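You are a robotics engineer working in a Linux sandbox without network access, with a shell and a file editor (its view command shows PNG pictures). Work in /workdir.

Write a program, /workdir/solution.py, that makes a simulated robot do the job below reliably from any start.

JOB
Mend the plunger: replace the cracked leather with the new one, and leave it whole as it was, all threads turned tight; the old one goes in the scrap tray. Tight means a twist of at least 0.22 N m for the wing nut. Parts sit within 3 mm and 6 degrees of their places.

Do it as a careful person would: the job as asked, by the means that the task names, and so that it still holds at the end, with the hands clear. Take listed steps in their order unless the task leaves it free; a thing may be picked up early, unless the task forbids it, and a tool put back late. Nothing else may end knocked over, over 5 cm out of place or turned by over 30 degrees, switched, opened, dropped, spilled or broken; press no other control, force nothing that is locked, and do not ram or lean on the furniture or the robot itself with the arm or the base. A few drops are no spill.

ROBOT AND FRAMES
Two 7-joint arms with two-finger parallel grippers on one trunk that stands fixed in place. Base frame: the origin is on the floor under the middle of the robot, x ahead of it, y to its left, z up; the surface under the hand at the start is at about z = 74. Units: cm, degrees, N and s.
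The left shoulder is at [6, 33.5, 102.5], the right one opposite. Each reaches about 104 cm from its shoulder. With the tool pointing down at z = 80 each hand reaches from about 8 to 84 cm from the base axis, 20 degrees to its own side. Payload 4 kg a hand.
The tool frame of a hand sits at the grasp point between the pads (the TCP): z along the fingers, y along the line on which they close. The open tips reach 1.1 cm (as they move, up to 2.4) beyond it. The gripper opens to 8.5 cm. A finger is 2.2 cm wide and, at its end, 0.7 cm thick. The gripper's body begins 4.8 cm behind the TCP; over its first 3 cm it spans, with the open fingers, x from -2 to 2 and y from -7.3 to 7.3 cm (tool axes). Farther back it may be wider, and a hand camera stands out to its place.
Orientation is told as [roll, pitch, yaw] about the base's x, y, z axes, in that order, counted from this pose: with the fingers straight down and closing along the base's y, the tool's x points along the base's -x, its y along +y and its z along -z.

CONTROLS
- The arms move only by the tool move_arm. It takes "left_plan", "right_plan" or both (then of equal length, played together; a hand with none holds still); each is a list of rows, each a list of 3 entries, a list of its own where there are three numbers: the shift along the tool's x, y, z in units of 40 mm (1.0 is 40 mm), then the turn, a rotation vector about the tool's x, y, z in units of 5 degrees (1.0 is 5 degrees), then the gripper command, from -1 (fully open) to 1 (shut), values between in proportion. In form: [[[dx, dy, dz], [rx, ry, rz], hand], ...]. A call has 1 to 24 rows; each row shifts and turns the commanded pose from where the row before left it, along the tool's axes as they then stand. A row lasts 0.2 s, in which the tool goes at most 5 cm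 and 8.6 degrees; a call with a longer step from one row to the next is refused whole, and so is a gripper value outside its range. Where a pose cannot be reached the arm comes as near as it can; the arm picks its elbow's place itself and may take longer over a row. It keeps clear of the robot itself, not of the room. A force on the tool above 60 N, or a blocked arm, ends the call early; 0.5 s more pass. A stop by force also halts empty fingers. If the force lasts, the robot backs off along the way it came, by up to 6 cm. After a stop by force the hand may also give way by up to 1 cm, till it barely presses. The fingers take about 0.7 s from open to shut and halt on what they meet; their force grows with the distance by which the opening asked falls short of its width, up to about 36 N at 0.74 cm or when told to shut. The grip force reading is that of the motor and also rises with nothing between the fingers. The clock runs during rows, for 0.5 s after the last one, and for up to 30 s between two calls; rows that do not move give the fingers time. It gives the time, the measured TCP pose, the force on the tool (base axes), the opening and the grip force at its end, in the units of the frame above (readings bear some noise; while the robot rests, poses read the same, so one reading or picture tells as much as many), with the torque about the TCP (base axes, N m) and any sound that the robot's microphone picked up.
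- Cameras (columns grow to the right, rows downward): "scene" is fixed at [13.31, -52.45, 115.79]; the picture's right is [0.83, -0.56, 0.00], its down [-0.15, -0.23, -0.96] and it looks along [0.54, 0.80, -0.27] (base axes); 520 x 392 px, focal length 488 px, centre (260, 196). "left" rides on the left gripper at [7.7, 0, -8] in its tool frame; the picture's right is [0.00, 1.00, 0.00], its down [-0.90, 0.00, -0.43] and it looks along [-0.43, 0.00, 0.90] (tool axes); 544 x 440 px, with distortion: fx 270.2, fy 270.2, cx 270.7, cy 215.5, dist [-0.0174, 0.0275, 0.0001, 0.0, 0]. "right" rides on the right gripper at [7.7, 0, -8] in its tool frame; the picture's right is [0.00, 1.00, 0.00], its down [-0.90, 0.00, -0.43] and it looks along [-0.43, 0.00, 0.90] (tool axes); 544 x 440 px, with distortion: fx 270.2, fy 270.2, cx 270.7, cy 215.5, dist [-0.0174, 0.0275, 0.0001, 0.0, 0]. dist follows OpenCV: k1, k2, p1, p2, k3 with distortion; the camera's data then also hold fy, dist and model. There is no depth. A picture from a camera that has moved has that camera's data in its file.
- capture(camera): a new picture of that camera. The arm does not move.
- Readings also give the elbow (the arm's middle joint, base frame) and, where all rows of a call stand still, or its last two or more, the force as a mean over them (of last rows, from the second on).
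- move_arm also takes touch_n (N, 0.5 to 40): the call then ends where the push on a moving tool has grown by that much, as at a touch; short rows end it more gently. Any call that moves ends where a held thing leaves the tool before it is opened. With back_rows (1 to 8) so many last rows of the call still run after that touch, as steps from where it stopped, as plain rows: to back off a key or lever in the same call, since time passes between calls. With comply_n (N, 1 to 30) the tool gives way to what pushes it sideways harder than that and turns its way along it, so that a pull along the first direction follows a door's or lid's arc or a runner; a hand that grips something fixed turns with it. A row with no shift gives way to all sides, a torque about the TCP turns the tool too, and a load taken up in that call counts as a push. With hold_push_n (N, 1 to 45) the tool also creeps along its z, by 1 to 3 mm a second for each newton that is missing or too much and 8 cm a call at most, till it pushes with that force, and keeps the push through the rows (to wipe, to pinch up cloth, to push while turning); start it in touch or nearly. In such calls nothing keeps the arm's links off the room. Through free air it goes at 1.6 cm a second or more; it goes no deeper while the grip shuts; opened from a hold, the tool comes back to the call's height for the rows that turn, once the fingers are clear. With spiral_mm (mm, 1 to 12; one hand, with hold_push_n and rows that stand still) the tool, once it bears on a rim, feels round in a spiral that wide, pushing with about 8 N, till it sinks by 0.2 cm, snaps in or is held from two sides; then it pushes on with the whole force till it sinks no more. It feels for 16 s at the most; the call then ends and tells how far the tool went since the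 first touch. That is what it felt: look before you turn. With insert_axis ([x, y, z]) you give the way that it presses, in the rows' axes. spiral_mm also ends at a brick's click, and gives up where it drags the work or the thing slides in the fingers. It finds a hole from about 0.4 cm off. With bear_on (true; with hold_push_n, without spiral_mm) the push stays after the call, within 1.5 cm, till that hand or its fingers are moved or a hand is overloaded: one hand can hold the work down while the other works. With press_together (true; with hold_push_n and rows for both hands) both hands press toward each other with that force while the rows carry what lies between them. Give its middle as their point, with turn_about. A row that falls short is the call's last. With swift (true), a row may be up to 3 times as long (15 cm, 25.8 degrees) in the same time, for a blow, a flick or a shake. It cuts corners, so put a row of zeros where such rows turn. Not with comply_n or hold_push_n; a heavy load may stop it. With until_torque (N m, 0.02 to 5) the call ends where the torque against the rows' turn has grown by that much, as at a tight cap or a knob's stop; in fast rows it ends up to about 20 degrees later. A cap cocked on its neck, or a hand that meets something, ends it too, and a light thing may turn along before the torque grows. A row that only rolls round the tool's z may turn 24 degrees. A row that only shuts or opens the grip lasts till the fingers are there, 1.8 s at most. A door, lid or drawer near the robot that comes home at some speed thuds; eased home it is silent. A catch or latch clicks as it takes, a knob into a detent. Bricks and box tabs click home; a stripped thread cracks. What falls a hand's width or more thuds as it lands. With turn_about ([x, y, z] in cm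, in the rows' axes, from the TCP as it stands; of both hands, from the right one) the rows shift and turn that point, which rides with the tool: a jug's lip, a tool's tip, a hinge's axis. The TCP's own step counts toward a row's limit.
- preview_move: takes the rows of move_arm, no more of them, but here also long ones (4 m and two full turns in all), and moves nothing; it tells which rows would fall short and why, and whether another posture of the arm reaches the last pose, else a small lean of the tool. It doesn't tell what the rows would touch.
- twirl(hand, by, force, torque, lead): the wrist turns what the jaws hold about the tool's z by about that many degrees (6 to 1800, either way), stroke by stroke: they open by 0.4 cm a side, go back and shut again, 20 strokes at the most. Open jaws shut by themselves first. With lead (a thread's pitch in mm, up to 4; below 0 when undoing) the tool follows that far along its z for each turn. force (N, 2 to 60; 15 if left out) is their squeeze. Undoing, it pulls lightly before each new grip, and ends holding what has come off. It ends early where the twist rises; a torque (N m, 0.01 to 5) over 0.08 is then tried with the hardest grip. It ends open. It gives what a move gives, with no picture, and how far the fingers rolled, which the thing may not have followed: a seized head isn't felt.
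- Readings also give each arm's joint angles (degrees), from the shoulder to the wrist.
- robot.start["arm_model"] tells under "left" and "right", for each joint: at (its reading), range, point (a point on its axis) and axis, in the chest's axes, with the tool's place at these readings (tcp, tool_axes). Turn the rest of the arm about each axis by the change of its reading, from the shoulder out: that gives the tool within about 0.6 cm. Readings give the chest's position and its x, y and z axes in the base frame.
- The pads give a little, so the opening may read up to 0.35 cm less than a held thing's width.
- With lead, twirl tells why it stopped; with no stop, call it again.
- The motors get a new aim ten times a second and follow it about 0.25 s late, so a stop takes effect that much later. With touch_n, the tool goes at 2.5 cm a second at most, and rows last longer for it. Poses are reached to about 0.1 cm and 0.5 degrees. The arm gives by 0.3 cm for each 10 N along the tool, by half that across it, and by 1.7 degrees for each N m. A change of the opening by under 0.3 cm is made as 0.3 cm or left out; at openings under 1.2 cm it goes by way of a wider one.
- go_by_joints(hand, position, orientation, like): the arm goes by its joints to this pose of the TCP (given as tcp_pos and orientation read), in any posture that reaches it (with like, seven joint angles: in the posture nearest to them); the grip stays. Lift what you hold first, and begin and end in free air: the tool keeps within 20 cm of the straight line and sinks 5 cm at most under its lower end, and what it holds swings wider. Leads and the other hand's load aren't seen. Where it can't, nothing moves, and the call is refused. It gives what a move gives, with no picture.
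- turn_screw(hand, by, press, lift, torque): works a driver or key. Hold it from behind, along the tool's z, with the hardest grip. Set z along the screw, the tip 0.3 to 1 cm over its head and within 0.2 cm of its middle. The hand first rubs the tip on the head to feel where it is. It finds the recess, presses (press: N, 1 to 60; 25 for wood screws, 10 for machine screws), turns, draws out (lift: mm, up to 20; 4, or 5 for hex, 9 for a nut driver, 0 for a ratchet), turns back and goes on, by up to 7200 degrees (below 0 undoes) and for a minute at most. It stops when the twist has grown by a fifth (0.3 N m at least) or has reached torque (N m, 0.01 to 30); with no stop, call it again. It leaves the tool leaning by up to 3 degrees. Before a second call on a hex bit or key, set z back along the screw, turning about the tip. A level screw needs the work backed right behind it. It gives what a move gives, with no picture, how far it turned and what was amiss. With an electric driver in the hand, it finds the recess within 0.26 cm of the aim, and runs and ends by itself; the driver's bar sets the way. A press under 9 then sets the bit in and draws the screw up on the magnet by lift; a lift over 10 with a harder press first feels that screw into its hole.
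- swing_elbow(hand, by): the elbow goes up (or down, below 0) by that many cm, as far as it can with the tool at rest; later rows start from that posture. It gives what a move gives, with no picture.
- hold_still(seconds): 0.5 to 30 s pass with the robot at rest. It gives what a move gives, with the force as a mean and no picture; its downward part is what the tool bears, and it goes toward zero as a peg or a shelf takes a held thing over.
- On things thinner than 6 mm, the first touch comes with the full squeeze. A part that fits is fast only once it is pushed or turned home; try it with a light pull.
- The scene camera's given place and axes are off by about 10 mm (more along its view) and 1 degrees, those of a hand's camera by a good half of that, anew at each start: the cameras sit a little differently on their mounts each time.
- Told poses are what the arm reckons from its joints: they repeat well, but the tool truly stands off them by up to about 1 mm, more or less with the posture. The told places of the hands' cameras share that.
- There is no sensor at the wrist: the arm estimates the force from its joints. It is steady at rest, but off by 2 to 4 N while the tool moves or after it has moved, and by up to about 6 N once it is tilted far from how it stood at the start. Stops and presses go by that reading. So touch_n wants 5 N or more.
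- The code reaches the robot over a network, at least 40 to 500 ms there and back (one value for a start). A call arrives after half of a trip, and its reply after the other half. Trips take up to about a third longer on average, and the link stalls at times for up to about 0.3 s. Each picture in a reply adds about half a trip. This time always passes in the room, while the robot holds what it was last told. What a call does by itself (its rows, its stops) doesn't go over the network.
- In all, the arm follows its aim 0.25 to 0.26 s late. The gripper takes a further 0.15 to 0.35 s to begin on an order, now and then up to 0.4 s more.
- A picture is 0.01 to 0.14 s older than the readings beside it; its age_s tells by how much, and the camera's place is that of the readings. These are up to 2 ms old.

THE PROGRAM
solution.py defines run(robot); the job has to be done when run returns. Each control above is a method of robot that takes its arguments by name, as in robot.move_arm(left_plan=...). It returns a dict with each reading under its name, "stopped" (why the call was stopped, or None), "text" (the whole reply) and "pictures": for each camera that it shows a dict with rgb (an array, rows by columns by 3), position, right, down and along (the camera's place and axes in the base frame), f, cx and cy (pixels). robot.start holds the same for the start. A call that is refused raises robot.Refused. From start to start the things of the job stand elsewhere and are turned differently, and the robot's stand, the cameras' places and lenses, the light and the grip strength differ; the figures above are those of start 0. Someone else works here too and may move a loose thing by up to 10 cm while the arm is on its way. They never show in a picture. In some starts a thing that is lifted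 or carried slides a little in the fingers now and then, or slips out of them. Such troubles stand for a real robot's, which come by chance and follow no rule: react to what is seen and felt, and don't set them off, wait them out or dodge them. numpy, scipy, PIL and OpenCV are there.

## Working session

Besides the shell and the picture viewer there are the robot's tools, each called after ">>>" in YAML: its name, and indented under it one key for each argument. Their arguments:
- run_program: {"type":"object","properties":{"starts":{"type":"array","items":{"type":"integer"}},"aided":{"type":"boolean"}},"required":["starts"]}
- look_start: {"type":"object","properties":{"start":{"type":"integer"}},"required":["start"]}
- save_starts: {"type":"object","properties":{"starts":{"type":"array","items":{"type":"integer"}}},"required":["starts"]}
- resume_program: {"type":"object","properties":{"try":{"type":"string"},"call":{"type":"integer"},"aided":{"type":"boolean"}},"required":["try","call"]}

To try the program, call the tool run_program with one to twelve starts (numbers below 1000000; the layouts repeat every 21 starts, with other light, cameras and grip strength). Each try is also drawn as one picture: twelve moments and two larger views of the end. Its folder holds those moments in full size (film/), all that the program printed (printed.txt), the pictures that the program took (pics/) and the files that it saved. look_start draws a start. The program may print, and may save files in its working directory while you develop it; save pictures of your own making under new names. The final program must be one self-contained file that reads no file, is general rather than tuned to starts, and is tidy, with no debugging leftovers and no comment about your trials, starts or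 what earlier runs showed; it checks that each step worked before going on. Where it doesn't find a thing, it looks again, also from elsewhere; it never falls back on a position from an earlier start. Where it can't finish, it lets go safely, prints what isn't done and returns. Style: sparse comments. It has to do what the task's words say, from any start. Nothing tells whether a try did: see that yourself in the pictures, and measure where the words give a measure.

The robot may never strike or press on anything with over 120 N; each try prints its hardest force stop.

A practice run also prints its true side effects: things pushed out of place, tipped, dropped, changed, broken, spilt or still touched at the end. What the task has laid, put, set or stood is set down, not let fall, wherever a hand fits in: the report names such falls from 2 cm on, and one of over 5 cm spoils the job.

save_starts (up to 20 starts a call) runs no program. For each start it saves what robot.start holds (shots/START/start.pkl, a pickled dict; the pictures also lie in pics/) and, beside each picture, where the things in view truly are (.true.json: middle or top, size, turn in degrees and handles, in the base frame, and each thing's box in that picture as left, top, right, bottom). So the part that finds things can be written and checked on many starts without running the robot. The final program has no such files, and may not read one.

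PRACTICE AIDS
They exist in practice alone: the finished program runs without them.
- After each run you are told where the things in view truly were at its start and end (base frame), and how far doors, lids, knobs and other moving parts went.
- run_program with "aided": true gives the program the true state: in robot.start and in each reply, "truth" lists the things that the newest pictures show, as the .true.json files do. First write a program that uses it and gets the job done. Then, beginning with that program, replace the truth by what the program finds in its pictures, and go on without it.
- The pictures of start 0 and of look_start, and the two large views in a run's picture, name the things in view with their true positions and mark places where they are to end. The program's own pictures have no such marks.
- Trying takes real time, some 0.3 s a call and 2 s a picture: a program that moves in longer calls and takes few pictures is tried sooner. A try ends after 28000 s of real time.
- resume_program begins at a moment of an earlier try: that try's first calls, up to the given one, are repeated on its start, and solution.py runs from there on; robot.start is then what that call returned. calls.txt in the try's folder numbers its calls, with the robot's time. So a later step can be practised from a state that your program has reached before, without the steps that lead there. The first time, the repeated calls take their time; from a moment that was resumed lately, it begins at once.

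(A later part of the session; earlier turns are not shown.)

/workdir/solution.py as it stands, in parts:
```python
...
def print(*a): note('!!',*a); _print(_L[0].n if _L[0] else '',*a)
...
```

View /workdir/runs/052_start217/film.png

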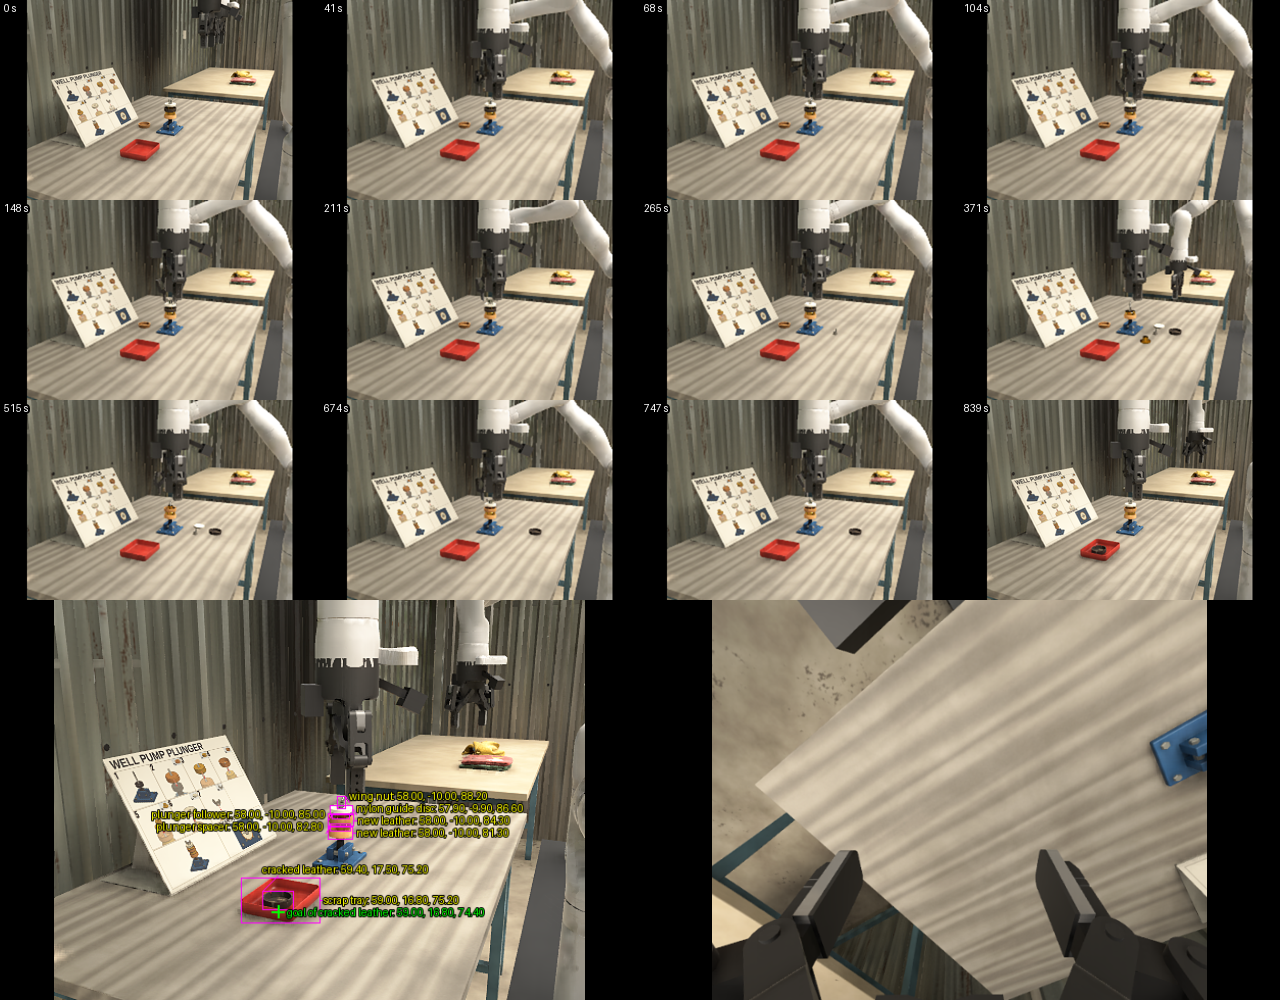

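>>> resume_program:
  try: "052_start211"
  call: 414
  aided: true

```text
start 211: the program ran to its end; ended at 906 s after 26 calls; force stops 0; side effects: pl nut is still touched; picture: runs/053_start211/film.png
truly, at the start (base frame, cm): new leather middle [58.0, -10.0, 81.3], turned -90.0 degrees; plunger spacer middle [58.0, -10.0, 82.8], turned -90.0 degrees; new leather middle [62.3, -22.9, 74.8], turned 67.0 degrees; plunger follower middle [58.0, -10.0, 85.0], turned -90.0 degrees; nylon guide disc middle [58.0, -10.0, 86.6], turned -90.0 degrees; wing nut middle [58.0, -10.0, 88.2], turned -90.0 degrees; cracked leather middle [58.0, -10.0, 84.3], turned -90.0 degrees; scrap top [59.0, 17.0, 74.4], turned -90.0 degrees
truly, at the end (base frame, cm): new leather middle [58.0, -10.0, 81.3], turned -90.0 degrees; plunger spacer middle [58.0, -10.0, 82.8], turned -90.0 degrees; new leather middle [58.0, -10.0, 84.3], turned 77.0 degrees; plunger follower middle [58.0, -10.0, 85.0], turned -68.0 degrees; nylon guide disc middle [58.0, -10.0, 86.6], turned -94.0 degrees; wing nut middle [58.0, -10.0, 88.2], turned -101.0 degrees; cracked leather middle [58.8, 17.0, 75.2], turned -85.0 degrees; scrap top [59.0, 17.0, 74.4], turned -90.0 degrees; plunger leaflet middle [87.4, -4.8, 87.3], turned -86.0 degrees; scrap tray middle [59.0, 17.0, 75.2], turned -90.0 degrees
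3 [('new leather', [58.0, -10.0, 81.3], 180), ('plunger spacer', [58.0, -10.0, 82.8], 0), ('new leather', [58.0, -10.0, 84.3], 0), ('plunger follower', [58.0, -10.0, 85.0], 0), ('nylon guide disc', [58.0, -10.0, 86.6], 0), ('wing nut', [58.0, -10.0, 88.2], 0), ('cracked leather', [58.8, 17.0, 75.2], 0), ('scrap tray', [59.0, 17.0, 75.2], 0), ('plunger leaflet', [87.4, -4.8, 87.3], 0)]
26 nut was -78.0 -78:-0.12/g0 -78:0.17/g0 -78:0.03/g0 -78:0.06/g0 -78:0.08/g0 -78:0.04/g0 -78:0.00/g2 -78:0.51/g16 -81:0.60/g16 -83:0.63/g15 -85:0.50/g16 -88:0.74/g16 -90:0.93/g16 -92:0.75/g16 -94:0.90/g16 -97:0.95/g16 -99:0.94/g17 -101:0.81/g17
```

```bash
cd /workdir && cp final_v3.py solution.py && md5sum solution.py runs/052_start221/solution.py && python -c "import solution; print(solution.run)" && grep -c -E "note\(|truth|pickle|open\(" solution.py; grep -c "^def run" solution.py; tail -n 4 solution.py
```

```text
05aeac51b57917b6762c6267305b6b65  solution.py
05aeac51b57917b6762c6267305b6b65  runs/052_start221/solution.py
<function run at 0x7f460c3c7560>
0
1


def run(robot):
    Mender(robot).work()
```

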